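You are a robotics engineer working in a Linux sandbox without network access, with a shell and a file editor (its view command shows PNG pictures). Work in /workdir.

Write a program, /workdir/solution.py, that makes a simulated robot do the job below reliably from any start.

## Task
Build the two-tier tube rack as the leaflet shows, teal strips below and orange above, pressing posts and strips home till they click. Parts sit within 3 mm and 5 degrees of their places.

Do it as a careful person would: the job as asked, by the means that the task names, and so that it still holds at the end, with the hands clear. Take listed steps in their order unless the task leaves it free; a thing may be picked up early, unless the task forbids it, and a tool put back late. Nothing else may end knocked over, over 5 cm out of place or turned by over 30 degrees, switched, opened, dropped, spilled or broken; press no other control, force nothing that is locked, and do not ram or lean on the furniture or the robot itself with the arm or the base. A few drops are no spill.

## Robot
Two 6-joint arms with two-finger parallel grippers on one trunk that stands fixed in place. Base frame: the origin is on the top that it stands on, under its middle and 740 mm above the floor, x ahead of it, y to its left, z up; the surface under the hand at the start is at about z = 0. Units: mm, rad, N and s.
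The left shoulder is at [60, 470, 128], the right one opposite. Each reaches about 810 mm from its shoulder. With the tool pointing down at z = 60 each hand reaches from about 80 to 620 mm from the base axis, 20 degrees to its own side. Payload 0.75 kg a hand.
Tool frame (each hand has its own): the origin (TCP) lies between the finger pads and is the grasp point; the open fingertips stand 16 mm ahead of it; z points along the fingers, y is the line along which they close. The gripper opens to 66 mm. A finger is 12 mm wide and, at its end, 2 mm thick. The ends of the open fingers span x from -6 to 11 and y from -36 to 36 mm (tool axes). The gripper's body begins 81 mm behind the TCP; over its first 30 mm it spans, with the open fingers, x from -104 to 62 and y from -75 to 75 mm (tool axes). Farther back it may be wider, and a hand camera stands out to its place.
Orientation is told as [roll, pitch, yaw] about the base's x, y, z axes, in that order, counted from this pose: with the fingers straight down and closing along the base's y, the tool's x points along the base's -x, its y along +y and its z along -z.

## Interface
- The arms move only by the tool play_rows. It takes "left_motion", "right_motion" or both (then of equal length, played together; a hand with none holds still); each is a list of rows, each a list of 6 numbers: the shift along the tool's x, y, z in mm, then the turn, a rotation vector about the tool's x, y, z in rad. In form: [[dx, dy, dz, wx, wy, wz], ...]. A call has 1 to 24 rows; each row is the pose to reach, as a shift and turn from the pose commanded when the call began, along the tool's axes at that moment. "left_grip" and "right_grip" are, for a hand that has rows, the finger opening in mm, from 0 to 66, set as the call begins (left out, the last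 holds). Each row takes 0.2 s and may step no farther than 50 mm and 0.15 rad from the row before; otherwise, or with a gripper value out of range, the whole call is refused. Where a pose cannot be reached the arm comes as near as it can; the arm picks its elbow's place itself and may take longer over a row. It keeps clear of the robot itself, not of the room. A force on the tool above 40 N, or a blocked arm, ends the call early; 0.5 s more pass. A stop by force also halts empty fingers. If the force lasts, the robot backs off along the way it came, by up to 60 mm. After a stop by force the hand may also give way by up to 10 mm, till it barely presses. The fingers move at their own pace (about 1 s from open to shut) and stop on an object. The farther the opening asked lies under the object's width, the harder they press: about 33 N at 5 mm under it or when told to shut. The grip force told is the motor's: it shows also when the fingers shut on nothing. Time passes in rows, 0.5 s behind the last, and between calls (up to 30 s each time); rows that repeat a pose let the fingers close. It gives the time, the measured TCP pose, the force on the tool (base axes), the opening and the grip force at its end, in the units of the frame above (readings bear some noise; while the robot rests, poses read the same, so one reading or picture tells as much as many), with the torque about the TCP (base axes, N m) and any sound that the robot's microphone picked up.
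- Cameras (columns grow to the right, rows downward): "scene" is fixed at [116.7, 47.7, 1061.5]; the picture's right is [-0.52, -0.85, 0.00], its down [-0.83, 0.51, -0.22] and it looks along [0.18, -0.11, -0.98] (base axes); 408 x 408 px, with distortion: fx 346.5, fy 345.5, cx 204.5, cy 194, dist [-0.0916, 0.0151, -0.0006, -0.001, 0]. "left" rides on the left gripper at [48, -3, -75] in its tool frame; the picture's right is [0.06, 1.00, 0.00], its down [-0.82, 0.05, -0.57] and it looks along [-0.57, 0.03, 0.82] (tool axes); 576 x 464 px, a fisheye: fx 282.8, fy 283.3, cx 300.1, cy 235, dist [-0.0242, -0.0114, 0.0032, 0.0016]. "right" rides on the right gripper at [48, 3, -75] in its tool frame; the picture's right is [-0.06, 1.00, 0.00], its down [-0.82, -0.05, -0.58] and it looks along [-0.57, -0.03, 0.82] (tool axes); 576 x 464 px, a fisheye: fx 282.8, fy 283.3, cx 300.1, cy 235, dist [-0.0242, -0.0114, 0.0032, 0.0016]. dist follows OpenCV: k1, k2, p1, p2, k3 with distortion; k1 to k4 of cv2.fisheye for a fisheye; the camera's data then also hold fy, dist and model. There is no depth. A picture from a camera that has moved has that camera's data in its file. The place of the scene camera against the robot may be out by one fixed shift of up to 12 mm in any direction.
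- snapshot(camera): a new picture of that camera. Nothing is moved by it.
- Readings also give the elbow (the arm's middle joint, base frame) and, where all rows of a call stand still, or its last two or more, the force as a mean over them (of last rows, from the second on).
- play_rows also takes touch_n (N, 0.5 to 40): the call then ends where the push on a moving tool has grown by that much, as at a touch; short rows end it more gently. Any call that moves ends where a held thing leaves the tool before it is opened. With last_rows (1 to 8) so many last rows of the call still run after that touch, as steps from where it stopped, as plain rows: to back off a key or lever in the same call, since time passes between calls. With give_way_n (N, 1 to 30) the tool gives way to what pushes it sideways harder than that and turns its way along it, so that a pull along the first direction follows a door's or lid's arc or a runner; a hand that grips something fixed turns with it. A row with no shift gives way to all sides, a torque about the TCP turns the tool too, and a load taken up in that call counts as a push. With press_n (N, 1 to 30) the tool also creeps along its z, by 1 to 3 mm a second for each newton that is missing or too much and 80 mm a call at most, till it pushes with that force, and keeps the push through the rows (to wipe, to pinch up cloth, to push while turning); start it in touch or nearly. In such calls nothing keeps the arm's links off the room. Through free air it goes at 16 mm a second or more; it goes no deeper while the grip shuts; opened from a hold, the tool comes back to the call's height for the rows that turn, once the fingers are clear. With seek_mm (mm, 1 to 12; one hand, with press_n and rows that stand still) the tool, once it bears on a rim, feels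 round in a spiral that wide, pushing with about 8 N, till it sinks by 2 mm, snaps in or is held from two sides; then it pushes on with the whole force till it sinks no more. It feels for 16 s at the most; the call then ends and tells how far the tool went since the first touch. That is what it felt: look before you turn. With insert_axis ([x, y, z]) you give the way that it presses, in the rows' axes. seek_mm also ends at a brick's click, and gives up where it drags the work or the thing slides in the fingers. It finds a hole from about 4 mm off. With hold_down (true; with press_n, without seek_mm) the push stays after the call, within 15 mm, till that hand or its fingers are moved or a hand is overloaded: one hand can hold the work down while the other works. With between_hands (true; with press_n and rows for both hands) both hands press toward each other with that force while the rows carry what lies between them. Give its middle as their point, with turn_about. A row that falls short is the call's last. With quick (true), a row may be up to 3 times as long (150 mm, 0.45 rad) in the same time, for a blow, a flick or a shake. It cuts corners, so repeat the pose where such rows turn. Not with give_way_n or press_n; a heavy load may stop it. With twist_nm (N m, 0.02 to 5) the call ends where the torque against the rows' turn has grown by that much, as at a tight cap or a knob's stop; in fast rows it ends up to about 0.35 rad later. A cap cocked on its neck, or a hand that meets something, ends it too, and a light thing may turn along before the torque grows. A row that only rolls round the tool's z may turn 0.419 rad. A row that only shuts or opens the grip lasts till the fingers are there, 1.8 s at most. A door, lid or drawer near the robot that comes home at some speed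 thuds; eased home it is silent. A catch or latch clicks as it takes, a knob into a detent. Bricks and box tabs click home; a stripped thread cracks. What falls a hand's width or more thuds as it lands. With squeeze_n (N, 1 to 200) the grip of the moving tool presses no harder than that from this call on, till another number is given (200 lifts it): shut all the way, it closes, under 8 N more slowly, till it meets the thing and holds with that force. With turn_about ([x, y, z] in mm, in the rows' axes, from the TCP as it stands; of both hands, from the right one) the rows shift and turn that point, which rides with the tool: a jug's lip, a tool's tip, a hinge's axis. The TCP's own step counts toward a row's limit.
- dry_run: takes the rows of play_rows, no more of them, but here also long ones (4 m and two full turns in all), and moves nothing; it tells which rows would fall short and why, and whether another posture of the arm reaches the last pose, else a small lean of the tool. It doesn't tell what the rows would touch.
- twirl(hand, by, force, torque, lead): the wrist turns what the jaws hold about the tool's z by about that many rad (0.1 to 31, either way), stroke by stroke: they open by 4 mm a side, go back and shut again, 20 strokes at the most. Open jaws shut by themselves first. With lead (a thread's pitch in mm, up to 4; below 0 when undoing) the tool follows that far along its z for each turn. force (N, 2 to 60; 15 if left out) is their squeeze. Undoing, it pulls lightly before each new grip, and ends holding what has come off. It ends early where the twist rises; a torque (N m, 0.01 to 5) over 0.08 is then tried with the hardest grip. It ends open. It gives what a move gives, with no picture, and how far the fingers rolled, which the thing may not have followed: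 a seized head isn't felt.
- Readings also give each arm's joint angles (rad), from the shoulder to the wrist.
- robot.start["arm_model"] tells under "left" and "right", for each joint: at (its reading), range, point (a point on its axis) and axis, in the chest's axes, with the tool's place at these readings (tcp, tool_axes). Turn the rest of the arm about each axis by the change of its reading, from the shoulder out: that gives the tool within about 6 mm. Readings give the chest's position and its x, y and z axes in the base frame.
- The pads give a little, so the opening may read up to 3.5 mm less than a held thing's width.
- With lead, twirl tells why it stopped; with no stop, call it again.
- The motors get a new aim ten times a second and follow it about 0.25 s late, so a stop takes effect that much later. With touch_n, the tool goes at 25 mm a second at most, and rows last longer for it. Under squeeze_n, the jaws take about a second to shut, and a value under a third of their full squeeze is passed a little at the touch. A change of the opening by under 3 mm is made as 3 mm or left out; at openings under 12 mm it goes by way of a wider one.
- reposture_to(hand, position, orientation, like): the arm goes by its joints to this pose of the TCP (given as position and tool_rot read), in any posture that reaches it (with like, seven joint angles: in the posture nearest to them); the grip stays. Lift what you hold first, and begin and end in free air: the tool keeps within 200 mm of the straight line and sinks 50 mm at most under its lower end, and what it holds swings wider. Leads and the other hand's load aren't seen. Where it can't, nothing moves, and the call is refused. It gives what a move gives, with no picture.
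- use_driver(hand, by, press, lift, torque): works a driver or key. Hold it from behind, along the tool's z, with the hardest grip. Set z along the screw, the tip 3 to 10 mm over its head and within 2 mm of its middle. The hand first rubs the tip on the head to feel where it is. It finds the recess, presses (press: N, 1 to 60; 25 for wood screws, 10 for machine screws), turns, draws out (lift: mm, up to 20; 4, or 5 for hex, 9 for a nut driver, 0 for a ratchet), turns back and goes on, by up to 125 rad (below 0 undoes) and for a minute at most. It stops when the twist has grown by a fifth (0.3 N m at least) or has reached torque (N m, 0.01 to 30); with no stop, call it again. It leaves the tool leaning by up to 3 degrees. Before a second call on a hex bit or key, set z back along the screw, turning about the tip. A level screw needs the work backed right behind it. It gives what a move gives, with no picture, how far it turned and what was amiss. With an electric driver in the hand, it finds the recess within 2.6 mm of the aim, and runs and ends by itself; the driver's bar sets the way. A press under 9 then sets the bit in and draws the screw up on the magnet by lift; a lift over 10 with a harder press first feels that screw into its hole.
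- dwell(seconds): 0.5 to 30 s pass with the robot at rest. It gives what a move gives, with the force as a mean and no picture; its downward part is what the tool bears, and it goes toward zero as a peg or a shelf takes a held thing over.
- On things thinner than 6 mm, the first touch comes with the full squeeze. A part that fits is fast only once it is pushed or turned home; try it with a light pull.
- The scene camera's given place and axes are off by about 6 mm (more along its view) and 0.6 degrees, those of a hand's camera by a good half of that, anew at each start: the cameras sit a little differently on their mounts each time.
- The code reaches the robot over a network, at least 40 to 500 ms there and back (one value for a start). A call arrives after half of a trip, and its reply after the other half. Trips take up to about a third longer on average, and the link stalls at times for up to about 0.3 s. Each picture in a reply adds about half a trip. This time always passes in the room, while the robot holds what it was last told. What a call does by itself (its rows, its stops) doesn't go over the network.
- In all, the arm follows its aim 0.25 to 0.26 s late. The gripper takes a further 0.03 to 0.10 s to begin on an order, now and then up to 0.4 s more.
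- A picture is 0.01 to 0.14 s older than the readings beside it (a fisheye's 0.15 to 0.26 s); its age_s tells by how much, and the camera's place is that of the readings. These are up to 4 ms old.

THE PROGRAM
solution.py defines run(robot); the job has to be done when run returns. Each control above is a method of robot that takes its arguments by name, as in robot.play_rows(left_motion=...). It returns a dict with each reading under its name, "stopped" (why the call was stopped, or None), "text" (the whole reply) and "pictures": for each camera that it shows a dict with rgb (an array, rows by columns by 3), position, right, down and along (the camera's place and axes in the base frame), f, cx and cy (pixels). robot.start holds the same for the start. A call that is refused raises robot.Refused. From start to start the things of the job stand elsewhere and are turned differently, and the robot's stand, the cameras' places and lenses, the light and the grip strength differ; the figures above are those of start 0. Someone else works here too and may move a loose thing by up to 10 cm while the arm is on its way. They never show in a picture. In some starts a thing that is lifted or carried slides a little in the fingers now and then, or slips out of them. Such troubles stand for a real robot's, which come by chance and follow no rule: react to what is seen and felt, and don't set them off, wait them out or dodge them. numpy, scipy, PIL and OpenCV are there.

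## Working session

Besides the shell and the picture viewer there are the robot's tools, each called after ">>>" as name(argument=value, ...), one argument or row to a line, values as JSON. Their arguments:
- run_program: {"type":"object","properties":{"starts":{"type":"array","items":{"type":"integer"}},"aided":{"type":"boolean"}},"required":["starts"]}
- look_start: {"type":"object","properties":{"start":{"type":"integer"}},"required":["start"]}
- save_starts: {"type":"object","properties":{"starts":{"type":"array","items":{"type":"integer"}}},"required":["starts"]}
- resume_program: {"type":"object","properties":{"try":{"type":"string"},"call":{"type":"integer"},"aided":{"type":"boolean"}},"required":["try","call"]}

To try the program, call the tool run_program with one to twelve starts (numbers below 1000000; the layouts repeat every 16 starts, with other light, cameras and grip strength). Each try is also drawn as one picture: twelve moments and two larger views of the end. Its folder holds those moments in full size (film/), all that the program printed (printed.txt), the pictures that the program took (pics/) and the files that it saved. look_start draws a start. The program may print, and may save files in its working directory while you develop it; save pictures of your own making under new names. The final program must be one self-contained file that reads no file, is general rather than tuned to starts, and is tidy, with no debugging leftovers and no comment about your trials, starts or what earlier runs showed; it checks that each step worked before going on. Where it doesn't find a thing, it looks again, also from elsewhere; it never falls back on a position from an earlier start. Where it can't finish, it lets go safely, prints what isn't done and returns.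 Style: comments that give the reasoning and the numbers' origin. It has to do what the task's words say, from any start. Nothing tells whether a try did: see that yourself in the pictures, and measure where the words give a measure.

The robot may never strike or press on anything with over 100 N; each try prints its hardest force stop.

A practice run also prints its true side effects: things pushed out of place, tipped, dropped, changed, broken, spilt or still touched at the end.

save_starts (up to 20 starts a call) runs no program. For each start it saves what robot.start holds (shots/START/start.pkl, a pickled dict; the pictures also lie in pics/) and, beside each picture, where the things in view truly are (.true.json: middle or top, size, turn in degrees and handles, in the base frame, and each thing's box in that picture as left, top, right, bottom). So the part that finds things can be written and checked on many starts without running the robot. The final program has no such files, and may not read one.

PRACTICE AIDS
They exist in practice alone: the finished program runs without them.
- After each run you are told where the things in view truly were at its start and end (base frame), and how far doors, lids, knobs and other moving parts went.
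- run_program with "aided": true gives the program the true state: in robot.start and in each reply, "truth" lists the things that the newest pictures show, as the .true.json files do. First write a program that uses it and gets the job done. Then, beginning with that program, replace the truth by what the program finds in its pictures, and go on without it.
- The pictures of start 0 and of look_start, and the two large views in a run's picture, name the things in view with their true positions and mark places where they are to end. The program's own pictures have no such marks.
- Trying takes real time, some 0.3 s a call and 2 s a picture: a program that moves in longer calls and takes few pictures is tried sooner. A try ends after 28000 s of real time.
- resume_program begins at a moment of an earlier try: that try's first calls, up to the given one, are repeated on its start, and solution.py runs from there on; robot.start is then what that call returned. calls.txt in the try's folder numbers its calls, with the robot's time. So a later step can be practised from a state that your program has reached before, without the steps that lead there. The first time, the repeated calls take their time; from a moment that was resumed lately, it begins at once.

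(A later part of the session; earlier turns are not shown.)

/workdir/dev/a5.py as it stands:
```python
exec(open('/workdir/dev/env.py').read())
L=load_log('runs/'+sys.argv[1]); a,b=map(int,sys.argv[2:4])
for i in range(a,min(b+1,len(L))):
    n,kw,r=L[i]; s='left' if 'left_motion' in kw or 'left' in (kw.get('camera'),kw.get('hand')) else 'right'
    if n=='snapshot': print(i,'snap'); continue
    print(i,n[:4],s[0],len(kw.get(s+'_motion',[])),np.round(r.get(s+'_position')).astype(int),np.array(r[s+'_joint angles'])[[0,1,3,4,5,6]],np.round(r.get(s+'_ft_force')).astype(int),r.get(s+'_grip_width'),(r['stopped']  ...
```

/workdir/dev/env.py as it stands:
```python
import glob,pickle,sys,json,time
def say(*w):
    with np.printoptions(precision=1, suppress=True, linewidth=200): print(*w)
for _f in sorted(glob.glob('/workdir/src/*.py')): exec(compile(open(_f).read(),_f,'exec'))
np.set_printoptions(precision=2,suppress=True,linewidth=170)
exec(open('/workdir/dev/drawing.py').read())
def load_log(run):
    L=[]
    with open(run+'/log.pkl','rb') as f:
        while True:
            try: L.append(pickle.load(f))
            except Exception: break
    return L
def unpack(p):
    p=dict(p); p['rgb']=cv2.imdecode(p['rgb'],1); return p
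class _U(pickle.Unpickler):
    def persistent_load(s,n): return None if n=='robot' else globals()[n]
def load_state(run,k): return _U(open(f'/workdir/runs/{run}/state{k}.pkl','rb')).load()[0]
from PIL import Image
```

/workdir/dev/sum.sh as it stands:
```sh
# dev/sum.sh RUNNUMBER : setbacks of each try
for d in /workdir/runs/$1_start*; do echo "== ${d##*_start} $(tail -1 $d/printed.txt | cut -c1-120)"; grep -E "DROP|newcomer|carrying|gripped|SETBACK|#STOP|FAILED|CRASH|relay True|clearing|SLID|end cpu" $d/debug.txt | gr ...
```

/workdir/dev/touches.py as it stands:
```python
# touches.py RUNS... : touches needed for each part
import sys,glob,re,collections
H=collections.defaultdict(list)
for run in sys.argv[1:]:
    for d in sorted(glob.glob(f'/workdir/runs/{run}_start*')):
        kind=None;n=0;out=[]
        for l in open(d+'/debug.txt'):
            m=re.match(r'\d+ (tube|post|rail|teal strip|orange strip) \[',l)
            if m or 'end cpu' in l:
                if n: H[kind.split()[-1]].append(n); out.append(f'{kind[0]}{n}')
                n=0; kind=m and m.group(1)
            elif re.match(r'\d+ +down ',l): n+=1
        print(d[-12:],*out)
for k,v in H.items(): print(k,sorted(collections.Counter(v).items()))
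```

>>> run_program(
  starts=[91,92,93,94,95,96,97,98,99,101,102,103],
  aided=true,
)

```text
start 91: the program ran to its end; ended at 1210 s after 801 calls; force stops 0; side effects: none; picture: runs/027_start91/film.png
truly, at the start (base frame, mm): white rack base middle [351.0, -10.0, 20.0], turned -92.0 degrees; long bright tube middle [384.0, 269.0, 22.0], turned -97.0 degrees; long bright tube middle [293.0, 295.0, 22.0], turned -97.0 degrees; long bright tube middle [323.0, 291.0, 22.0], turned -97.0 degrees; long bright tube middle [354.0, 287.0, 22.0], turned -97.0 degrees; long bright tube middle [552.0, 156.0, 6.0], turned -88.0 degrees; long bright tube middle [259.0, -267.0, 22.0], turned -92.0 degrees; long bright tube middle [290.0, -269.0, 22.0], turned -92.0 degrees; long bright tube middle [321.0, -270.0, 22.0], turned -92.0 degrees; long bright tube middle [203.0, -305.0, 6.0], turned -95.0 degrees; long bright tube middle [534.0, -152.0, 13.0], turned 100.0 degrees; black side rail middle [107.0, 206.0, 17.0], turned 158.0 degrees; black side rail middle [430.0, -260.0, 17.0], turned 0.0 degrees; short bright post middle [364.0, -453.0, 71.0], turned 66.0 degrees; short bright post middle [406.0, -472.0, 71.0], turned 66.0 degrees; short bright post middle [448.0, -491.0, 71.0], turned 66.0 degrees
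truly, at the end (base frame, mm): white rack base middle [351.0, -9.0, 20.0], turned -93.0 degrees; long bright tube middle [379.0, -12.0, 24.0], turned 87.0 degrees; long bright tube middle [323.0, -9.0, 136.0], turned -92.0 degrees; long bright tube middle [351.0, -9.0, 136.0], turned -92.0 degrees; long bright tube middle [323.0, -7.0, 24.0], turned -93.0 degrees; long bright tube middle [350.0, -9.0, 24.0], turned -92.0 degrees; long bright tube middle [407.0, -12.0, 136.0], turned -92.0 degrees; long bright tube middle [295.0, -6.0, 136.0], turned 88.0 degrees; long bright tube middle [379.0, -11.0, 136.0], turned 88.0 degrees; long bright tube middle [295.0, -6.0, 24.0], turned 87.0 degrees; long bright tube middle [407.0, -12.0, 24.0], turned 87.0 degrees; black side rail middle [355.0, 96.0, 135.0], turned -92.0 degrees; black side rail middle [346.0, -114.0, 135.0], turned 87.0 degrees; short bright post middle [268.0, 99.0, 71.0], turned -46.0 degrees; short bright post middle [433.0, -118.0, 71.0], turned -1.0 degrees; short bright post middle [259.0, -111.0, 71.0], turned -44.0 degrees
The rack is built.

start 92: the program ran to its end; ended at 1232 s after 799 calls; force stops 0; side effects: none; picture: runs/027_start92/film.png
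truly, at the start (base frame, mm): white rack base middle [399.0, -14.0, 20.0], turned 93.0 degrees; long bright tube middle [248.0, 271.0, 22.0], turned -91.0 degrees; long bright tube middle [279.0, 270.0, 22.0], turned -91.0 degrees; long bright tube middle [219.0, 27.0, 6.0], turned 97.0 degrees; long bright tube middle [181.0, 309.0, 6.0], turned 88.0 degrees; long bright tube middle [372.0, 268.0, 22.0], turned -91.0 degrees; long bright tube middle [342.0, -493.0, 6.0], turned 175.0 degrees; long bright tube middle [271.0, -273.0, 22.0], turned -91.0 degrees; long bright tube middle [302.0, -274.0, 22.0], turned -91.0 degrees; long bright tube middle [151.0, -215.0, 6.0], turned -70.0 degrees; long bright tube middle [450.0, -251.0, 19.0], turned 27.0 degrees; black side rail middle [431.0, 291.0, 17.0], turned -8.0 degrees; black side rail middle [518.0, -369.0, 17.0], turned -93.0 degrees; short bright post middle [276.0, -435.0, 71.0], turned 90.0 degrees; short bright post middle [322.0, -435.0, 71.0], turned 90.0 degrees; short bright post middle [368.0, -435.0, 71.0], turned 90.0 degrees
truly, at the end (base frame, mm): white rack base middle [399.0, -15.0, 20.0], turned 93.0 degrees; long bright tube middle [400.0, -14.0, 136.0], turned 93.0 degrees; long bright tube middle [456.0, -12.0, 136.0], turned -87.0 degrees; long bright tube middle [371.0, -17.0, 24.0], turned -87.0 degrees; long bright tube middle [456.0, -13.0, 24.0], turned -87.0 degrees; long bright tube middle [372.0, -16.0, 136.0], turned -87.0 degrees; long bright tube middle [427.0, -14.0, 24.0], turned 93.0 degrees; long bright tube middle [344.0, -18.0, 136.0], turned 93.0 degrees; long bright tube middle [428.0, -13.0, 136.0], turned -87.0 degrees; long bright tube middle [344.0,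 -17.0, 24.0], turned 93.0 degrees; long bright tube middle [399.0, -15.0, 24.0], turned -87.0 degrees; black side rail middle [394.0, 90.0, 135.0], turned -87.0 degrees; black side rail middle [404.0, -119.0, 135.0], turned 93.0 degrees; short bright post middle [481.0, 94.0, 71.0], turned -166.0 degrees; short bright post middle [491.0, -116.0, 71.0], turned 126.0 degrees; short bright post middle [317.0, -124.0, 71.0], turned -25.0 degrees
The rack is built.

start 93: the program ran to its end; ended at 1090 s after 755 calls; force stops 0; side effects: none; picture: runs/027_start93/film.png
truly, at the start (base frame, mm): white rack base middle [410.0, -35.0, 20.0], turned -179.0 degrees; long bright tube middle [98.0, 221.0, 10.0], turned -29.0 degrees; long bright tube middle [531.0, 344.0, 11.0], turned -59.0 degrees; long bright tube middle [242.0, 227.0, 22.0], turned -87.0 degrees; long bright tube middle [273.0, 228.0, 22.0], turned -87.0 degrees; long bright tube middle [304.0, 229.0, 22.0], turned -87.0 degrees; long bright tube middle [164.0, -301.0, 10.0], turned -169.0 degrees; long bright tube middle [198.0, -114.0, 6.0], turned -99.0 degrees; long bright tube middle [587.0, -399.0, 14.0], turned -176.0 degrees; long bright tube middle [348.0, -276.0, 22.0], turned -89.0 degrees; long bright tube middle [215.0, -456.0, 6.0], turned 91.0 degrees; black side rail middle [409.0, 220.0, 17.0], turned -8.0 degrees; black side rail middle [430.0, -260.0, 17.0], turned 0.0 degrees; short bright post middle [289.0, -448.0, 71.0], turned 62.0 degrees; short bright post middle [329.0, -470.0, 71.0], turned 62.0 degrees; short bright post middle [370.0, -492.0, 71.0], turned 62.0 degrees
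truly, at the end (base frame, mm): white rack base middle [411.0, -34.0, 20.0], turned -179.0 degrees; long bright tube middle [411.0, 22.0, 24.0], turned -179.0 degrees; long bright tube middle [409.0, -5.0, 24.0], turned -179.0 degrees; long bright tube middle [410.0, -6.0, 136.0], turned 1.0 degrees; long bright tube middle [412.0, -34.0, 136.0], turned -179.0 degrees; long bright tube middle [411.0, 22.0, 136.0], turned -179.0 degrees; long bright tube middle [413.0, -90.0, 24.0], turned 1.0 degrees; long bright tube middle [412.0, -62.0, 24.0], turned -179.0 degrees; long bright tube middle [411.0, -33.0, 24.0], turned 1.0 degrees; long bright tube middle [413.0, -90.0, 136.0], turned -179.0 degrees; long bright tube middle [413.0, -62.0, 136.0], turned 1.0 degrees; black side rail middle [516.0, -31.0, 135.0], turned -179.0 degrees; black side rail middle [306.0, -37.0, 135.0], turned 1.0 degrees; short bright post middle [514.0, 55.0, 71.0], turned 167.0 degrees; short bright post middle [304.0, 51.0, 71.0], turned -87.0 degrees; short bright post middle [518.0, -119.0, 71.0], turned 93.0 degrees
The rack is built.

start 94: the program ran to its end; ended at 1606 s after 931 calls; force stops 0; side effects: none; picture: runs/027_start94/film.png
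truly, at the start (base frame, mm): white rack base middle [396.0, -1.0, 20.0], turned -87.0 degrees; long bright tube middle [579.0, 317.0, 13.0], turned -143.0 degrees; long bright tube middle [279.0, 270.0, 22.0], turned -90.0 degrees; long bright tube middle [161.0, 107.0, 6.0], turned 40.0 degrees; long bright tube middle [341.0, 270.0, 22.0], turned -90.0 degrees; long bright tube middle [372.0, 270.0, 22.0], turned -90.0 degrees; long bright tube middle [185.0, -179.0, 6.0], turned -89.0 degrees; long bright tube middle [270.0, -526.0, 6.0], turned 21.0 degrees; long bright tube middle [310.0, -273.0, 22.0], turned -91.0 degrees; long bright tube middle [569.0, -327.0, 6.0], turned 6.0 degrees; long bright tube middle [372.0, -274.0, 22.0], turned -91.0 degrees; black side rail middle [435.0, 305.0, 17.0], turned 1.0 degrees; black side rail middle [429.0, -259.0, 17.0], turned -2.0 degrees; short bright post middle [271.0, -429.0, 71.0], turned 91.0 degrees; short bright post middle [317.0, -428.0, 71.0], turned 91.0 degrees; short bright post middle [363.0, -427.0, 71.0], turned 91.0 degrees
truly, at the end (base frame, mm): white rack base middle [396.0, -3.0, 20.0], turned -87.0 degrees; long bright tube middle [368.0, -5.0, 24.0], turned 93.0 degrees; long bright tube middle [279.0, 270.0, 22.0], turned -90.0 degrees; long bright tube middle [396.0, -4.0, 24.0], turned -87.0 degrees; long bright tube middle [341.0, 270.0, 22.0], turned -90.0 degrees; long bright tube middle [372.0, 270.0, 22.0], turned -90.0 degrees; long bright tube middle [424.0, -1.0, 24.0], turned 93.0 degrees; long bright tube middle [270.0, -526.0, 6.0], turned 21.0 degrees; long bright tube middle [452.0, 1.0, 24.0], turned -87.0 degrees; long bright tube middle [340.0, -7.0, 24.0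], turned -87.0 degrees; long bright tube middle [371.0, -274.0, 22.0], turned -90.0 degrees; black side rail middle [390.0, 102.0, 135.0], turned -87.0 degrees; black side rail middle [416.0, -229.0, 17.0], turned -1.0 degrees; short bright post middle [477.0, 107.0, 71.0], turned -161.0 degrees; short bright post middle [303.0, 97.0, 71.0], turned 155.0 degrees; short bright post middle [489.0, -103.0, 71.0], turned 73.0 degrees
Not done: a rail could not be put in (a rail is no longer where it was). Not built in: 5 x tube, 2 x orange strip, 1 x rail.

start 95: the program ran to its end; ended at 1192 s after 906 calls; force stops 0; side effects: none; picture: runs/027_start95/film.png
truly, at the start (base frame, mm): white rack base middle [363.0, -91.0, 20.0], turned -94.0 degrees; long bright tube middle [265.0, 191.0, 22.0], turned -94.0 degrees; long bright tube middle [296.0, 189.0, 22.0], turned -94.0 degrees; long bright tube middle [563.0, 90.0, 6.0], turned 94.0 degrees; long bright tube middle [192.0, 126.0, 6.0], turned -98.0 degrees; long bright tube middle [389.0, 183.0, 22.0], turned -94.0 degrees; long bright tube middle [228.0, -622.0, 6.0], turned -167.0 degrees; long bright tube middle [163.0, -221.0, 6.0], turned -57.0 degrees; long bright tube middle [336.0, -349.0, 22.0], turned -104.0 degrees; long bright tube middle [535.0, -169.0, 6.0], turned 88.0 degrees; long bright tube middle [619.0, -482.0, 18.0], turned -139.0 degrees; black side rail middle [487.0, 251.0, 17.0], turned 178.0 degrees; black side rail middle [467.0, -345.0, 17.0], turned -3.0 degrees; short bright post middle [208.0, -549.0, 71.0], turned 95.0 degrees; short bright post middle [254.0, -545.0, 71.0], turned 95.0 degrees; short bright post middle [300.0, -541.0, 71.0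], turned 95.0 degrees
truly, at the end (base frame, mm): white rack base middle [364.0, -89.0, 20.0], turned -94.0 degrees; long bright tube middle [365.0, -90.0, 136.0], turned -94.0 degrees; long bright tube middle [392.0, -92.0, 24.0], turned -94.0 degrees; long bright tube middle [308.0, -86.0, 136.0], turned 86.0 degrees; long bright tube middle [420.0, -93.0, 136.0], turned -95.0 degrees; long bright tube middle [337.0, -88.0, 136.0], turned -94.0 degrees; long bright tube middle [393.0, -91.0, 136.0], turned 86.0 degrees; long bright tube middle [365.0, -89.0, 24.0], turned -94.0 degrees; long bright tube middle [309.0, -85.0, 24.0], turned 86.0 degrees; long bright tube middle [337.0, -87.0, 24.0], turned 86.0 degrees; long bright tube middle [420.0, -93.0, 24.0], turned -94.0 degrees; black side rail middle [373.0, 15.0, 135.0], turned -94.0 degrees; black side rail middle [356.0, -194.0, 135.0], turned 86.0 degrees; short bright post middle [270.0, -188.0, 71.0], turned 178.0 degrees; short bright post middle [286.0, 22.0, 71.0], turned -166.0 degrees; short bright post middle [443.0, -201.0, 71.0], turned 163.0 degrees
The rack is built.

start 96: the program ran to its end; ended at 1358 s after 956 calls; force stops 0; side effects: none; picture: runs/027_start96/film.png
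truly, at the start (base frame, mm): white rack base middle [405.0, -16.0, 20.0], turned 175.0 degrees; long bright tube middle [161.0, 139.0, 6.0], turned -90.0 degrees; long bright tube middle [580.0, 317.0, 20.0], turned 147.0 degrees; long bright tube middle [313.0, 252.0, 22.0], turned -89.0 degrees; long bright tube middle [344.0, 252.0, 22.0], turned -89.0 degrees; long bright tube middle [375.0, 253.0, 22.0], turned -89.0 degrees; long bright tube middle [254.0, -261.0, 22.0], turned -92.0 degrees; long bright tube middle [285.0, -262.0, 22.0], turned -92.0 degrees; long bright tube middle [316.0, -263.0, 22.0], turned -92.0 degrees; long bright tube middle [585.0, -353.0, 6.0], turned -84.0 degrees; long bright tube middle [151.0, -215.0, 6.0], turned -97.0 degrees; black side rail middle [431.0, 222.0, 17.0], turned 3.0 degrees; black side rail middle [430.0, -260.0, 17.0], turned 0.0 degrees; short bright post middle [256.0, -415.0, 71.0], turned 91.0 degrees; short bright post middle [302.0, -415.0, 71.0], turned 91.0 degrees; short bright post middle [347.0, -414.0, 71.0], turned 91.0 degrees
truly, at the end (base frame, mm): white rack base middle [405.0, -16.0, 20.0], turned 175.0 degrees; long bright tube middle [411.0, 40.0, 24.0], turned -5.0 degrees; long bright tube middle [407.0, 11.0, 24.0], turned -5.0 degrees; long bright tube middle [407.0, 11.0, 136.0], turned 175.0 degrees; long bright tube middle [409.0, 39.0, 136.0], turned -5.0 degrees; long bright tube middle [404.0, -44.0, 136.0], turned 176.0 degrees; long bright tube middle [402.0, -72.0, 24.0], turned -5.0 degrees; long bright tube middle [405.0, -16.0, 136.0], turned -5.0 degrees; long bright tube middle [402.0, -72.0, 136.0], turned 175.0 degrees; long bright tube middle [406.0, -16.0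, 24.0], turned 175.0 degrees; long bright tube middle [404.0, -44.0, 24.0], turned 175.0 degrees; black side rail middle [300.0, -8.0, 135.0], turned -5.0 degrees; black side rail middle [510.0, -24.0, 135.0], turned 175.0 degrees; short bright post middle [293.0, -94.0, 71.0], turned 41.0 degrees; short bright post middle [308.0, 79.0, 71.0], turned -4.0 degrees; short bright post middle [503.0, -111.0, 71.0], turned 61.0 degrees
The rack is built.

start 97: the program ran to its end; ended at 1556 s after 910 calls; force stops 0; side effects: none; picture: runs/027_start97/film.png
truly, at the start (base frame, mm): white rack base middle [401.0, 17.0, 20.0], turned -92.0 degrees; long bright tube middle [247.0, 319.0, 22.0], turned -90.0 degrees; long bright tube middle [278.0, 319.0, 22.0], turned -90.0 degrees; long bright tube middle [149.0, 206.0, 6.0], turned 113.0 degrees; long bright tube middle [340.0, 319.0, 22.0], turned -90.0 degrees; long bright tube middle [371.0, 319.0, 22.0], turned -90.0 degrees; long bright tube middle [157.0, -16.0, 6.0], turned -40.0 degrees; long bright tube middle [185.0, -384.0, 6.0], turned -84.0 degrees; long bright tube middle [259.0, -240.0, 6.0], turned 94.0 degrees; long bright tube middle [380.0, -278.0, 22.0], turned -85.0 degrees; long bright tube middle [411.0, -275.0, 22.0], turned -85.0 degrees; black side rail middle [430.0, 286.0, 17.0], turned 3.0 degrees; black side rail middle [610.0, -270.0, 17.0], turned -89.0 degrees; short bright post middle [299.0, -493.0, 71.0], turned 115.0 degrees; short bright post middle [340.0, -474.0, 71.0], turned 115.0 degrees; short bright post middle [382.0, -454.0, 71.0], turned 115.0 degrees
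truly, at the end (base frame, mm): white rack base middle [401.0, 16.0, 20.0], turned -92.0 degrees; long bright tube middle [457.0, 15.0, 24.0], turned 88.0 degrees; long bright tube middle [345.0, 16.0, 24.0], turned 89.0 degrees; long bright tube middle [401.0, 15.0, 24.0], turned 88.0 degrees; long bright tube middle [428.0, 16.0, 24.0], turned -92.0 degrees; long bright tube middle [373.0, 16.0, 136.0], turned 89.0 degrees; long bright tube middle [372.0, 17.0, 24.0], turned 88.0 degrees; long bright tube middle [457.0, 13.0, 136.0], turned 88.0 degrees; long bright tube middle [429.0, 15.0, 137.0], turned -92.0 degrees; long bright tube middle [401.0, 16.0, 136.0], turned -92.0 degrees; long bright tube middle [345.0, 17.0, 136.0], turned 89.0 degrees; black side rail middle [404.0, 121.0, 135.0], turned -91.0 degrees; black side rail middle [398.0, -89.0, 135.0], turned 88.0 degrees; short bright post middle [485.0, -91.0, 71.0], turned -96.0 degrees; short bright post middle [311.0, -87.0, 71.0], turned 51.0 degrees; short bright post middle [317.0, 123.0, 71.0], turned -25.0 degrees
The rack is built.

start 98: the program ran to its end; ended at 1476 s after 773 calls; force stops 0; side effects: none; picture: runs/027_start98/film.png
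truly, at the start (base frame, mm): white rack base middle [420.0, 5.0, 20.0], turned -93.0 degrees; long bright tube middle [229.0, 233.0, 22.0], turned -88.0 degrees; long bright tube middle [166.0, 128.0, 6.0], turned 93.0 degrees; long bright tube middle [318.0, 327.0, 21.0], turned -85.0 degrees; long bright tube middle [257.0, 306.0, 22.0], turned 92.0 degrees; long bright tube middle [513.0, 319.0, 6.0], turned 92.0 degrees; long bright tube middle [61.0, -233.0, 10.0], turned 164.0 degrees; long bright tube middle [193.0, -249.0, 22.0], turned -85.0 degrees; long bright tube middle [217.0, -7.0, 6.0], turned -90.0 degrees; long bright tube middle [255.0, -243.0, 22.0], turned -85.0 degrees; long bright tube middle [531.0, -268.0, 19.0], turned -93.0 degrees; black side rail middle [421.0, 264.0, 17.0], turned 6.0 degrees; black side rail middle [413.0, -251.0, 17.0], turned 10.0 degrees; short bright post middle [327.0, -415.0, 71.0], turned 52.0 degrees; short bright post middle [364.0, -443.0, 71.0], turned 52.0 degrees; short bright post middle [400.0, -472.0, 71.0], turned 52.0 degrees
truly, at the end (base frame, mm): white rack base middle [420.0, 5.0, 20.0], turned -93.0 degrees; long bright tube middle [364.0, 7.0, 136.0], turned 87.0 degrees; long bright tube middle [420.0, 6.0, 136.0], turned -93.0 degrees; long bright tube middle [447.0, 3.0, 24.0], turned -93.0 degrees; long bright tube middle [448.0, 3.0, 136.0], turned 87.0 degrees; long bright tube middle [420.0, 6.0, 24.0], turned 87.0 degrees; long bright tube middle [392.0, 7.0, 24.0], turned -93.0 degrees; long bright tube middle [392.0, 7.0, 136.0], turned 87.0 degrees; long bright tube middle [475.0, 1.0, 24.0], turned 87.0 degrees; long bright tube middle [477.0, 3.0, 136.0], turned 87.0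 degrees; long bright tube middle [364.0, 9.0, 24.0], turned 87.0 degrees; black side rail middle [426.0, 110.0, 135.0], turned -93.0 degrees; black side rail middle [415.0, -100.0, 135.0], turned 87.0 degrees; short bright post middle [512.0, 106.0, 71.0], turned -160.0 degrees; short bright post middle [338.0, 115.0, 71.0], turned -136.0 degrees; short bright post middle [501.0, -104.0, 71.0], turned -143.0 degrees
The rack is built.

start 99: the program ran to its end; ended at 1270 s after 1019 calls; force stops 0; side effects: none; picture: runs/027_start99/film.png
truly, at the start (base frame, mm): white rack base middle [386.0, 9.0, 20.0], turned -87.0 degrees; long bright tube middle [252.0, 294.0, 22.0], turned -85.0 degrees; long bright tube middle [543.0, 161.0, 11.0], turned 101.0 degrees; long bright tube middle [314.0, 299.0, 22.0], turned -85.0 degrees; long bright tube middle [181.0, 180.0, 6.0], turned -77.0 degrees; long bright tube middle [375.0, 305.0, 22.0], turned -85.0 degrees; long bright tube middle [263.0, -244.0, 22.0], turned -102.0 degrees; long bright tube middle [293.0, -251.0, 22.0], turned -102.0 degrees; long bright tube middle [324.0, -257.0, 22.0], turned -102.0 degrees; long bright tube middle [486.0, -378.0, 6.0], turned -93.0 degrees; long bright tube middle [287.0, -499.0, 6.0], turned 169.0 degrees; black side rail middle [444.0, 280.0, 17.0], turned 0.0 degrees; black side rail middle [167.0, -238.0, 17.0], turned -17.0 degrees; short bright post middle [289.0, -408.0, 71.0], turned 90.0 degrees; short bright post middle [335.0, -407.0, 71.0], turned 90.0 degrees; short bright post middle [381.0, -407.0, 71.0], turned 90.0 degrees
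truly, at the end (base frame, mm): white rack base middle [386.0, 11.0, 20.0], turned -87.0 degrees; long bright tube middle [358.0, 9.0, 136.0], turned -87.0 degrees; long bright tube middle [414.0, 12.0, 24.0], turned 93.0 degrees; long bright tube middle [441.0, 14.0, 136.0], turned -87.0 degrees; long bright tube middle [329.0, 9.0, 24.0], turned 93.0 degrees; long bright tube middle [413.0, 13.0, 136.0], turned -87.0 degrees; long bright tube middle [386.0, 11.0, 24.0], turned 93.0 degrees; long bright tube middle [358.0, 11.0, 24.0], turned -87.0 degrees; long bright tube middle [385.0, 12.0, 136.0], turned -87.0 degrees; long bright tube middle [442.0, 15.0, 24.0], turned 93.0 degrees; long bright tube middle [329.0, 9.0, 136.0], turned -87.0 degrees; black side rail middle [380.0, 116.0, 135.0], turned -87.0 degrees; black side rail middle [391.0, -94.0, 135.0], turned 93.0 degrees; short bright post middle [467.0, 120.0, 71.0], turned -172.0 degrees; short bright post middle [478.0, -89.0, 71.0], turned 122.0 degrees; short bright post middle [304.0, -98.0, 71.0], turned 137.0 degrees
The rack is built.

start 101: the program ran to its end; ended at 1270 s after 902 calls; force stops 0; side effects: none; picture: runs/027_start101/film.png
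truly, at the start (base frame, mm): white rack base middle [366.0, 17.0, 20.0], turned -89.0 degrees; long bright tube middle [211.0, 281.0, 6.0], turned 93.0 degrees; long bright tube middle [288.0, 276.0, 22.0], turned -94.0 degrees; long bright tube middle [319.0, 274.0, 22.0], turned -94.0 degrees; long bright tube middle [173.0, 287.0, 6.0], turned -94.0 degrees; long bright tube middle [523.0, 333.0, 18.0], turned 93.0 degrees; long bright tube middle [491.0, -295.0, 6.0], turned 85.0 degrees; long bright tube middle [284.0, -245.0, 22.0], turned -87.0 degrees; long bright tube middle [152.0, -101.0, 6.0], turned -116.0 degrees; long bright tube middle [220.0, -360.0, 6.0], turned -94.0 degrees; long bright tube middle [377.0, -240.0, 22.0], turned -87.0 degrees; black side rail middle [439.0, 262.0, 17.0], turned -3.0 degrees; black side rail middle [436.0, -264.0, 17.0], turned -2.0 degrees; short bright post middle [287.0, -414.0, 71.0], turned 79.0 degrees; short bright post middle [332.0, -422.0, 71.0], turned 79.0 degrees; short bright post middle [377.0, -431.0, 71.0], turned 79.0 degrees
truly, at the end (base frame, mm): white rack base middle [366.0, 17.0, 20.0], turned -88.0 degrees; long bright tube middle [311.0, 15.0, 136.0], turned -88.0 degrees; long bright tube middle [394.0, 17.0, 136.0], turned 92.0 degrees; long bright tube middle [422.0, 17.0, 136.0], turned -88.0 degrees; long bright tube middle [394.0, 17.0, 24.0], turned 92.0 degrees; long bright tube middle [366.0, 16.0, 24.0], turned 92.0 degrees; long bright tube middle [338.0, 15.0, 24.0], turned -88.0 degrees; long bright tube middle [310.0, 16.0, 24.0], turned 92.0 degrees; long bright tube middle [422.0, 19.0, 24.0], turned -88.0 degrees; long bright tube middle [366.0, 16.0, 136.0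], turned 92.0 degrees; long bright tube middle [338.0, 15.0, 136.0], turned -88.0 degrees; black side rail middle [363.0, 122.0, 135.0], turned -88.0 degrees; black side rail middle [369.0, -88.0, 135.0], turned 92.0 degrees; short bright post middle [450.0, 125.0, 71.0], turned -173.0 degrees; short bright post middle [276.0, 119.0, 71.0], turned 67.0 degrees; short bright post middle [282.0, -91.0, 71.0], turned -41.0 degrees
The rack is built.

start 102: the program ran to its end; ended at 2258 s after 1656 calls; force stops 0; side effects: none; picture: runs/027_start102/film.png
truly, at the start (base frame, mm): white rack base middle [390.0, -97.0, 20.0], turned -95.0 degrees; long bright tube middle [248.0, 170.0, 22.0], turned -90.0 degrees; long bright tube middle [194.0, 189.0, 6.0], turned 103.0 degrees; long bright tube middle [310.0, 170.0, 22.0], turned -90.0 degrees; long bright tube middle [341.0, 170.0, 22.0], turned -90.0 degrees; long bright tube middle [516.0, 258.0, 6.0], turned 92.0 degrees; long bright tube middle [153.0, -97.0, 6.0], turned 123.0 degrees; long bright tube middle [470.0, -566.0, 11.0], turned -97.0 degrees; long bright tube middle [263.0, -357.0, 22.0], turned -86.0 degrees; long bright tube middle [111.0, -294.0, 6.0], turned 37.0 degrees; long bright tube middle [519.0, -476.0, 6.0], turned 87.0 degrees; black side rail middle [428.0, 210.0, 17.0], turned -2.0 degrees; black side rail middle [396.0, -386.0, 17.0], turned 8.0 degrees; short bright post middle [220.0, -540.0, 71.0], turned 91.0 degrees; short bright post middle [266.0, -539.0, 71.0], turned 91.0 degrees; short bright post middle [311.0, -538.0, 71.0], turned 91.0 degrees
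truly, at the end (base frame, mm): white rack base middle [390.0, -97.0, 20.0], turned -95.0 degrees; long bright tube middle [446.0, -101.0, 136.0], turned -95.0 degrees; long bright tube middle [363.0, -94.0, 136.0], turned 85.0 degrees; long bright tube middle [335.0, -92.0, 136.0], turned -95.0 degrees; long bright tube middle [390.0, -97.0, 136.0], turned -95.0 degrees; long bright tube middle [334.0, -93.0, 24.0], turned 85.0 degrees; long bright tube middle [447.0, -101.0, 24.0], turned 85.0 degrees; long bright tube middle [362.0, -94.0, 24.0], turned -95.0 degrees; long bright tube middle [419.0, -99.0, 136.0], turned -95.0 degrees; long bright tube middle [418.0, -99.0, 24.0], turned -95.0 degrees; long bright tube middle [390.0, -98.0, 24.0], turned -94.0 degrees; black side rail middle [399.0, 8.0, 135.0], turned -94.0 degrees; black side rail middle [382.0, -201.0, 135.0], turned 85.0 degrees; short bright post middle [312.0, 15.0, 71.0], turned 176.0 degrees; short bright post middle [469.0, -209.0, 71.0], turned 176.0 degrees; short bright post middle [295.0, -195.0, 71.0], turned 161.0 degrees
The rack is built.

start 103: the program ran to its end; ended at 1230 s after 787 calls; force stops 0; side effects: none; picture: runs/027_start103/film.png
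truly, at the start (base frame, mm): white rack base middle [369.0, -54.0, 20.0], turned -86.0 degrees; long bright tube middle [170.0, 181.0, 10.0], turned -130.0 degrees; long bright tube middle [279.0, 219.0, 22.0], turned -85.0 degrees; long bright tube middle [310.0, 222.0, 22.0], turned -85.0 degrees; long bright tube middle [341.0, 225.0, 22.0], turned -85.0 degrees; long bright tube middle [372.0, 227.0, 22.0], turned -85.0 degrees; long bright tube middle [200.0, -192.0, 6.0], turned -78.0 degrees; long bright tube middle [186.0, -453.0, 6.0], turned 80.0 degrees; long bright tube middle [310.0, -320.0, 22.0], turned -90.0 degrees; long bright tube middle [588.0, -447.0, 14.0], turned -52.0 degrees; long bright tube middle [372.0, -320.0, 22.0], turned -90.0 degrees; black side rail middle [474.0, 206.0, 17.0], turned -24.0 degrees; black side rail middle [430.0, -310.0, 17.0], turned 0.0 degrees; short bright post middle [255.0, -481.0, 71.0], turned 89.0 degrees; short bright post middle [301.0, -482.0, 71.0], turned 89.0 degrees; short bright post middle [347.0, -483.0, 71.0], turned 89.0 degrees
truly, at the end (base frame, mm): white rack base middle [369.0, -54.0, 20.0], turned -86.0 degrees; long bright tube middle [313.0, -59.0, 24.0], turned 94.0 degrees; long bright tube middle [313.0, -58.0, 137.0], turned -86.0 degrees; long bright tube middle [424.0, -49.0, 136.0], turned -86.0 degrees; long bright tube middle [340.0, -54.0, 136.0], turned -86.0 degrees; long bright tube middle [369.0, -54.0, 136.0], turned 94.0 degrees; long bright tube middle [425.0, -49.0, 24.0], turned 94.0 degrees; long bright tube middle [396.0, -52.0, 136.0], turned -86.0 degrees; long bright tube middle [340.0, -57.0, 24.0], turned 94.0 degrees; long bright tube middle [397.0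, -51.0, 24.0], turned 94.0 degrees; long bright tube middle [368.0, -54.0, 24.0], turned 94.0 degrees; black side rail middle [361.0, 52.0, 135.0], turned -86.0 degrees; black side rail middle [377.0, -158.0, 135.0], turned 94.0 degrees; short bright post middle [274.0, 45.0, 71.0], turned 79.0 degrees; short bright post middle [463.0, -152.0, 71.0], turned -11.0 degrees; short bright post middle [290.0, -165.0, 71.0], turned -26.0 degrees
The rack is built.
```

```bash
cd /workdir; bash dev/sum.sh 027 12; python3 dev/touches.py 027
```

```text
== 101 The rack is built.
902 end cpu 66 MB 264
== 102 The rack is built.
238   relay True 8.0 right [ 130. -200.    0.]
615 SETBACK a rail lies the other way round
913 SETBACK a rail does not go in
1102 SETBACK the rack does not show from close by
1323 SETBACK a rail does not go in
1341 SETBACK a rail is no longer where it was
1656 end cpu 92 MB 263
== 103 The rack is built.
787 end cpu 65 MB 263
== 91 The rack is built.
227     SLID
   (+3)
801 end cpu 66 MB 261
== 92 The rack is built.
329 SETBACK the fingers did not get down beside the part
397     SLID
799 end cpu 68 MB 261
== 93 The rack is built.
285   clearing rail [407.2 221.8   0.4] 36.8 [17, 6, 20]
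626   #STOP None ["right hand out of reach, approached as far as the arm can: row 8 (row 8: the arm 
   (+1)
755 end cpu 66 MB 262
== 94 Not done: a rail could not be put in (a rail is no longer where it was). Not built in: 5 x tube, 2 x orange strip, 1 x r
170     SLID
386   clearing orange strip [540.4   4.2  -0.8] 30.7 [9, 9, 6]
537     SLID
568   #STOP stopped in row 7 (right hand): the held thing left the tool; the commanded pose is now t
646 SETBACK a rail is no longer where it was
673   relay True 5.0 left [200. -80.   0.]
678 SETBACK a rail is no longer where it was
691   relay True 30.0 left [130.   0.   0.]
695 SETBACK a rail is no longer where it was
   (+3)
755   relay True 14.4 right [ 165. -120.    0.]
760 SETBACK a rail is no longer where it was
== 95 The rack is built.
830 SETBACK a orange strip is no longer where it was
844     carrying 1.5
848     gripped 18.7 [-1.5  0.1  3.1] [-1.7  0.   4.4]
867   newcomer 0.92 1.77 [438.7 130.    4. ] [438.7 260.3   4. ]
906 end cpu 72 MB 263
== 96 The rack is built.
605 SETBACK a rail is no longer where it was
841   relay True 10.2 right [ 235. -280.    0.]
876     SLID
956 end cpu 71 MB 263
== 97 The rack is built.
910 end cpu 66 MB 263
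== 98 The rack is built.
656 SETBACK the fingers did not get down beside the part
   (+1)
773 end cpu 68 MB 264
== 99 The rack is built.
472 SETBACK the fingers did not get down beside the part
676 SETBACK a rail is no longer where it was
698 SETBACK a rail lies the other way round
1019 end cpu 73 MB 262
027_start101 t1 t1 p1 p3 p4 p1 r5 r2 o4 o2
027_start102 t1 t1 p1 p1 p3 p2 r17 r24 r12 r24 r4 o2 o3
027_start103 t2 t1 p3 p2 p1 p2 r1 r1 o1 o1
/027_start91 t1 t4 p2 p3 p1 p1 r3 r2 o1 o3
/027_start92 t1 t2 p1 p2 p1 p2 r2 r1 o1 o6
/027_start93 t4 t1 p2 p1 p1 p1 r1 r2 o2 o1
/027_start94 t13 t3 p2 p1 p2 p1 r2
/027_start95 t6 t1 p5 p1 p1 p1 r2 r6 o1 o1
/027_start96 t1 t6 p3 p1 p1 p3 r7 r1 o1 o8
/027_start97 t2 t7 p7 p1 p1 p1 r5 r5 o2 o2
/027_start98 t4 t1 p2 p1 p1 p1 r1 r1 o1 o1
/027_start99 t4 t1 p13 p2 p1 p2 r3 r5 o2 o1
strip [(1, 23), (2, 9), (3, 3), (4, 5), (6, 3), (7, 1), (8, 1), (13, 1)]
post [(1, 26), (2, 12), (3, 6), (4, 1), (5, 1), (7, 1), (13, 1)]
rail [(1, 7), (2, 6), (3, 2), (4, 1), (5, 4), (6, 1), (7, 1), (12, 1), (17, 1), (24, 2)]
```

```bash
cd /workdir && grep -v candidate runs/027_start94/debug.txt | awk '/checkpoint 3/{f=1} f' | grep -vE "sink|press|eased|over |down " | cut -c1-190 | head -90
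```

```text
555 checkpoint 3 cpu 55
559 rail [0.2 0. ] right [ 432.7 -263.     0.4] cost 0.0 seat [-105.    0.  118.] grasp [ 0.  0. -1.] [ 3.3  0.  19. ]
561       edges 162 0.48 0.43
561     refit 0.72 [-3.9  0.9 -1.5] [ 428.8 -262.2   -1.1] [ 0.1 -1.1]
563       edges 110 0.66 0.45
563     refit 0.75 [ 0.3 -0.  -0.6] [ 429.1 -262.2   -1.7] [ 0.4 -1.2]
565     at grasp [ 0.9 -0.3  0.2] [1.7 1.6 2.6] 33.0
566     closed 19.0 33.1 [ 0.8 -0.4 -0. ]
568   #STOP stopped in row 7 (right hand): the held thing left the tool; the commanded pose is now the measured one ['stopped in row 7 (right hand): the held thing left the tool; the command
568 SETBACK stopped in row 7 (right hand): the held thing left the tool; the commanded pose is now the measured one
573     rack 364 0.75 0.73 [-5.2 -2.3 -1. ]
573     rack 362 0.82 0.74 [ 4.4 -0.6 -0.8]
595     outline [1349, 3026]
595 rail [0.2 1.2] left [438.7 302.1   0.7] cost 0.2 seat [105.   0. 118.] grasp [-0.2  0.  -1. ] [-0.5  0.  20.2]
598       edges 166 0.63 0.43
598     refit 0.8 [-0.7 -1.2 -0.8] [438.  300.9  -0.1] [-0.4  0.3]
600       edges 114 0.7 0.42
600     refit 0.78 [ 0.8  0.3 -0.3] [438.8 301.2  -0.4] [-0.5  0.4]
602     at grasp [0.8 1.  0. ] [ 2.6 -0.3  3.3] 33.0
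603     closed 19.0 33.2 [-1.3  2.  -1.6]
606     rack 358 0.85 0.84 [-1.1 -0.7  1.6]
606     load  (86, 0.9, 58, array([-0.3,  0. , -0.6,  0.6,  0. , -0.5])) (86, 0.9, 58, array([-0.3,  0. , -0.6,  0.6,  0. , -0.5]))
608     rack 210 0.93 0.9 [ 0.3  0.1 -0.1]
608     load  (96, 0.82, 60, array([-0. ,  0.1, -0. ,  0.4,  0. ,  0. ])) (96, 0.82, 60, array([-0. ,  0.1, -0. ,  0.4,  0. ,  0. ]))
610     rack 138 0.93 0.88 [-0.3  0.2 -0.2]
610     load  (92, 0.89, 62, array([-0. ,  0. , -0. ,  0.1,  0. , -0. ])) (92, 0.89, 62, array([-0. ,  0. , -0. ,  0.1,  0.1, -0. ]))
622     rack 135 0.92 0.86 [-0.1  0.   0.2]
622     load  (91, 0.88, 61, array([-0. ,  0. , -0. ,  0. ,  0.1,  0. ])) (91, 0.88, 61, array([-0.1, -0. , -0. ,  0. ,  0.1, -0. ]))
638     rack 240 0.71 0.61 [ 0.4 -0.3 -0.5]
638     check 142 0.84 0.66 [-0.4  0.2  0.9] [ 0.1  0.2 -0. ]
642 rail [1.2] right [ 416.5 -232.6    0.2] cost 1.2 seat [-105.    0.  118.] grasp [-0.2  0.  -1. ] [-0.5  0.  20.2]
646     rests 0 [1742 1385 -374 -704 -587 -214] [ 419.  -208.6    0.2]
646 SETBACK a rail is no longer where it was
673     outline [1958, -4759]
673     outline [2745, 2619]
673     outline [6864, 3116]
673     outline [5325, 6717]
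673 rail [40] left [405.1 196.8   0. ] cost inf seat [-105.    0.  118.] grasp [ 0.  0. -1.] [ 3.3  0.  19. ]
673   relay True 5.0 left [200. -80.   0.]
678     rests 0 [-8610 -8315 -9258 -9742 -9500 -9588] [396.1 185.9   0. ]
678 SETBACK a rail is no longer where it was
687     outline [-1950, -198]
687     outline [4191, -673]
687     outline [-1765]
691     outline [4665, 2630]
691     outline [5352, 3272]
691     outline [1795, 5744]
691 rail [35] left [462.1  80.5   0. ] cost inf seat [-105.    0.  118.] grasp [ 0.  0. -1.] [ 3.3  0.  19. ]
691   relay True 30.0 left [130.   0.   0.]
695     rests -90 [1786 1639 1348 1531 1456 1831] [436.7  89.1   0. ]
695 SETBACK a rail is no longer where it was
704     outline [298]
704     outline [5132, -312]
704 rail [23.7] right [397.5  49.6   0. ] cost 28.7 seat [-105.    0.  118.] grasp [ 0.3 -0.  -0.9] [-8.6  0.  18.6]
704   relay False 28.7 right [ 403.3 -110.8  118. ]
709     rests 0 [-1490 -1405 -2091 -2189 -2230 -1772] [402.6  75.2   0. ]
709 SETBACK a rail is no longer where it was
718     outline [-3141, 5202]
718     outline [-728, 3798]
718     outline [-3562, 5513]
718     outline [-1243, 281]
718     outline [-1151, 5070]
718     outline [5052, -1235]
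718     outline [4674, -912]
718     outline [2980, -262]
722     outline [4422, 342]
722     outline [-1164, 5496]
722     outline [48, -1221]
722     outline [5284, -1060]
722     outline [2377, -155]
722 rail [3.8] right [317.3  62.4   0. ] cost 8.8 seat [-105.    0.  118.] grasp [ 0.6 -0.  -0.8] [-40.8   0.   16.3]
727     rests 0 [-2982 -2661 -3246 -3722 -3289 -3178] [339.   79.4   0. ]
727 SETBACK a rail is no longer where it was
737     outline [-1507, 5514]
737     outline [4015, 401]
737     outline [-2043]
737     outline [-2855, 4450]
737 rail [24.7] right [411.9  64.5   0. ] cost 29.7 seat [-105.    0.  118.] grasp [ 0.5 -0.  -0.9] [-10.9   0.   17.7]
737   relay False 29.7 right [ 403.3 -110.8  118. ]
742     rests 0 [ -507  -528 -1195 -1296 -1303 -1107] [410.  83.   0.]
742 SETBACK a rail is no longer where it was
751     outline [61, 4084]
751     outline [320, -255]
751     outline [-673, 4071]
751     outline [4790, -884]
751     outline [-2348, 3119]
755     outline [4667, 679]
755     outline [2026, -645]
755     outline [-183, 5092]
755 rail [22.9] right [359.6  63.4   0. ] cost 27.9 seat [-105.    0.  118.] grasp [ 0.3 -0.  -0.9] [-8.6  0.  18.6]
```

```bash
cd /workdir && cat dev/pic.py; cat dev/wpic.py; python3 dev/a5.py 027_start94 555 648 2>&1 | grep -E "snap|stop" | cut -c1-150 | head -50
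```

```text
# pic.py RUN call... : montage of the logged snapshots
import pickle,sys,cv2,numpy as np,argparse
a=argparse.ArgumentParser(); a.add_argument('run'); a.add_argument('calls',type=int,nargs='+'); a.add_argument('-s',type=float,default=1.0); a.add_argument('-c',type=int,default=3); a=a.parse_args()
f=open(f'/workdir/runs/{a.run}/log.pkl','rb'); ims=[]
for i in range(max(a.calls)+1):
    n,kw,r=pickle.load(f)
    if i in a.calls:
        for k,v in (r.get('pictures') or {}).items():
            if n=='snapshot':
                im=cv2.resize(cv2.imdecode(v['rgb'],1)[...,::-1],None,fx=a.s,fy=a.s,interpolation=cv2.INTER_CUBIC); cv2.putText(im,str(i),(5,20),0,0.7,(0,255,255),2); ims.append(im)
while len(ims)%a.c: ims.append(0*ims[0])
cv2.imwrite('/workdir/pics/m.png',np.vstack([np.hstack(ims[i:i+a.c]) for i in range(0,len(ims),a.c)]))
# wpic.py RUN before_call after_call [RUN before after ...]: the scene picture after, and the three differences
import pickle,sys,cv2,numpy as np
A=sys.argv[1:]; rows=[]
for run,b,a in zip(A[::3],A[1::3],A[2::3]):
    b,a=int(b),int(a); f=open(f'/workdir/runs/{run}/log.pkl','rb'); P={}
    for i in range(a+3):
        n,kw,r=pickle.load(f)
        if n=='snapshot' and (b<=i<b+3 or i>=a): P[i]=cv2.imdecode(list(r['pictures'].values())[0]['rgb'],1)[...,::-1]
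    ims=[P[a]]+[np.clip(128+2*(P[a+k].astype(int)-P[b+k]),0,255).astype(np.uint8) for k in range(3)]
    rows.append(np.hstack([cv2.resize(im,(int(im.shape[1]*408/im.shape[0]),408)) for im in ims]))
cv2.imwrite('/workdir/pics/m.png',np.vstack(rows))
557 snap
558 snap
559 snap
561 snap
563 snap
571 snap
572 snap
573 snap
575 snap
577 snap
579 snap
581 snap
583 snap
585 snap
587 snap
589 snap
591 snap
593 snap
595 snap
598 snap
600 snap
606 snap
608 snap
610 snap
622 snap
638 snap
640 snap
641 snap
642 snap
644 snap
646 snap
```

```bash
cd /workdir && python3 dev/wpic.py 027_start94 557 571 && cp pics/m.png pics/m2.png && python3 dev/pic.py 027_start94 561 563 575 577 644 646 -s 0.8; grep -E "candidate" runs/027_start94/debug.txt | awk '$1>560 && $1<680' | head -40
```

```text
595   candidate rail 0.75 0.61 [ 416. -233.    0.]
595   candidate rail 0.38 0.55 [362.  -6.   0.]
673   candidate rail 0.8 0.6 [ 416. -233.   -0.]
673   candidate rail 0.47 -0.35 [316. 194.   0.]
673   candidate rail 0.37 0.67 [356.  -5.   0.]
673   candidate rail 0.37 1.25 [405. 197.   0.]
673   candidate rail 0.36 1.51 [459. 205.   0.]
```

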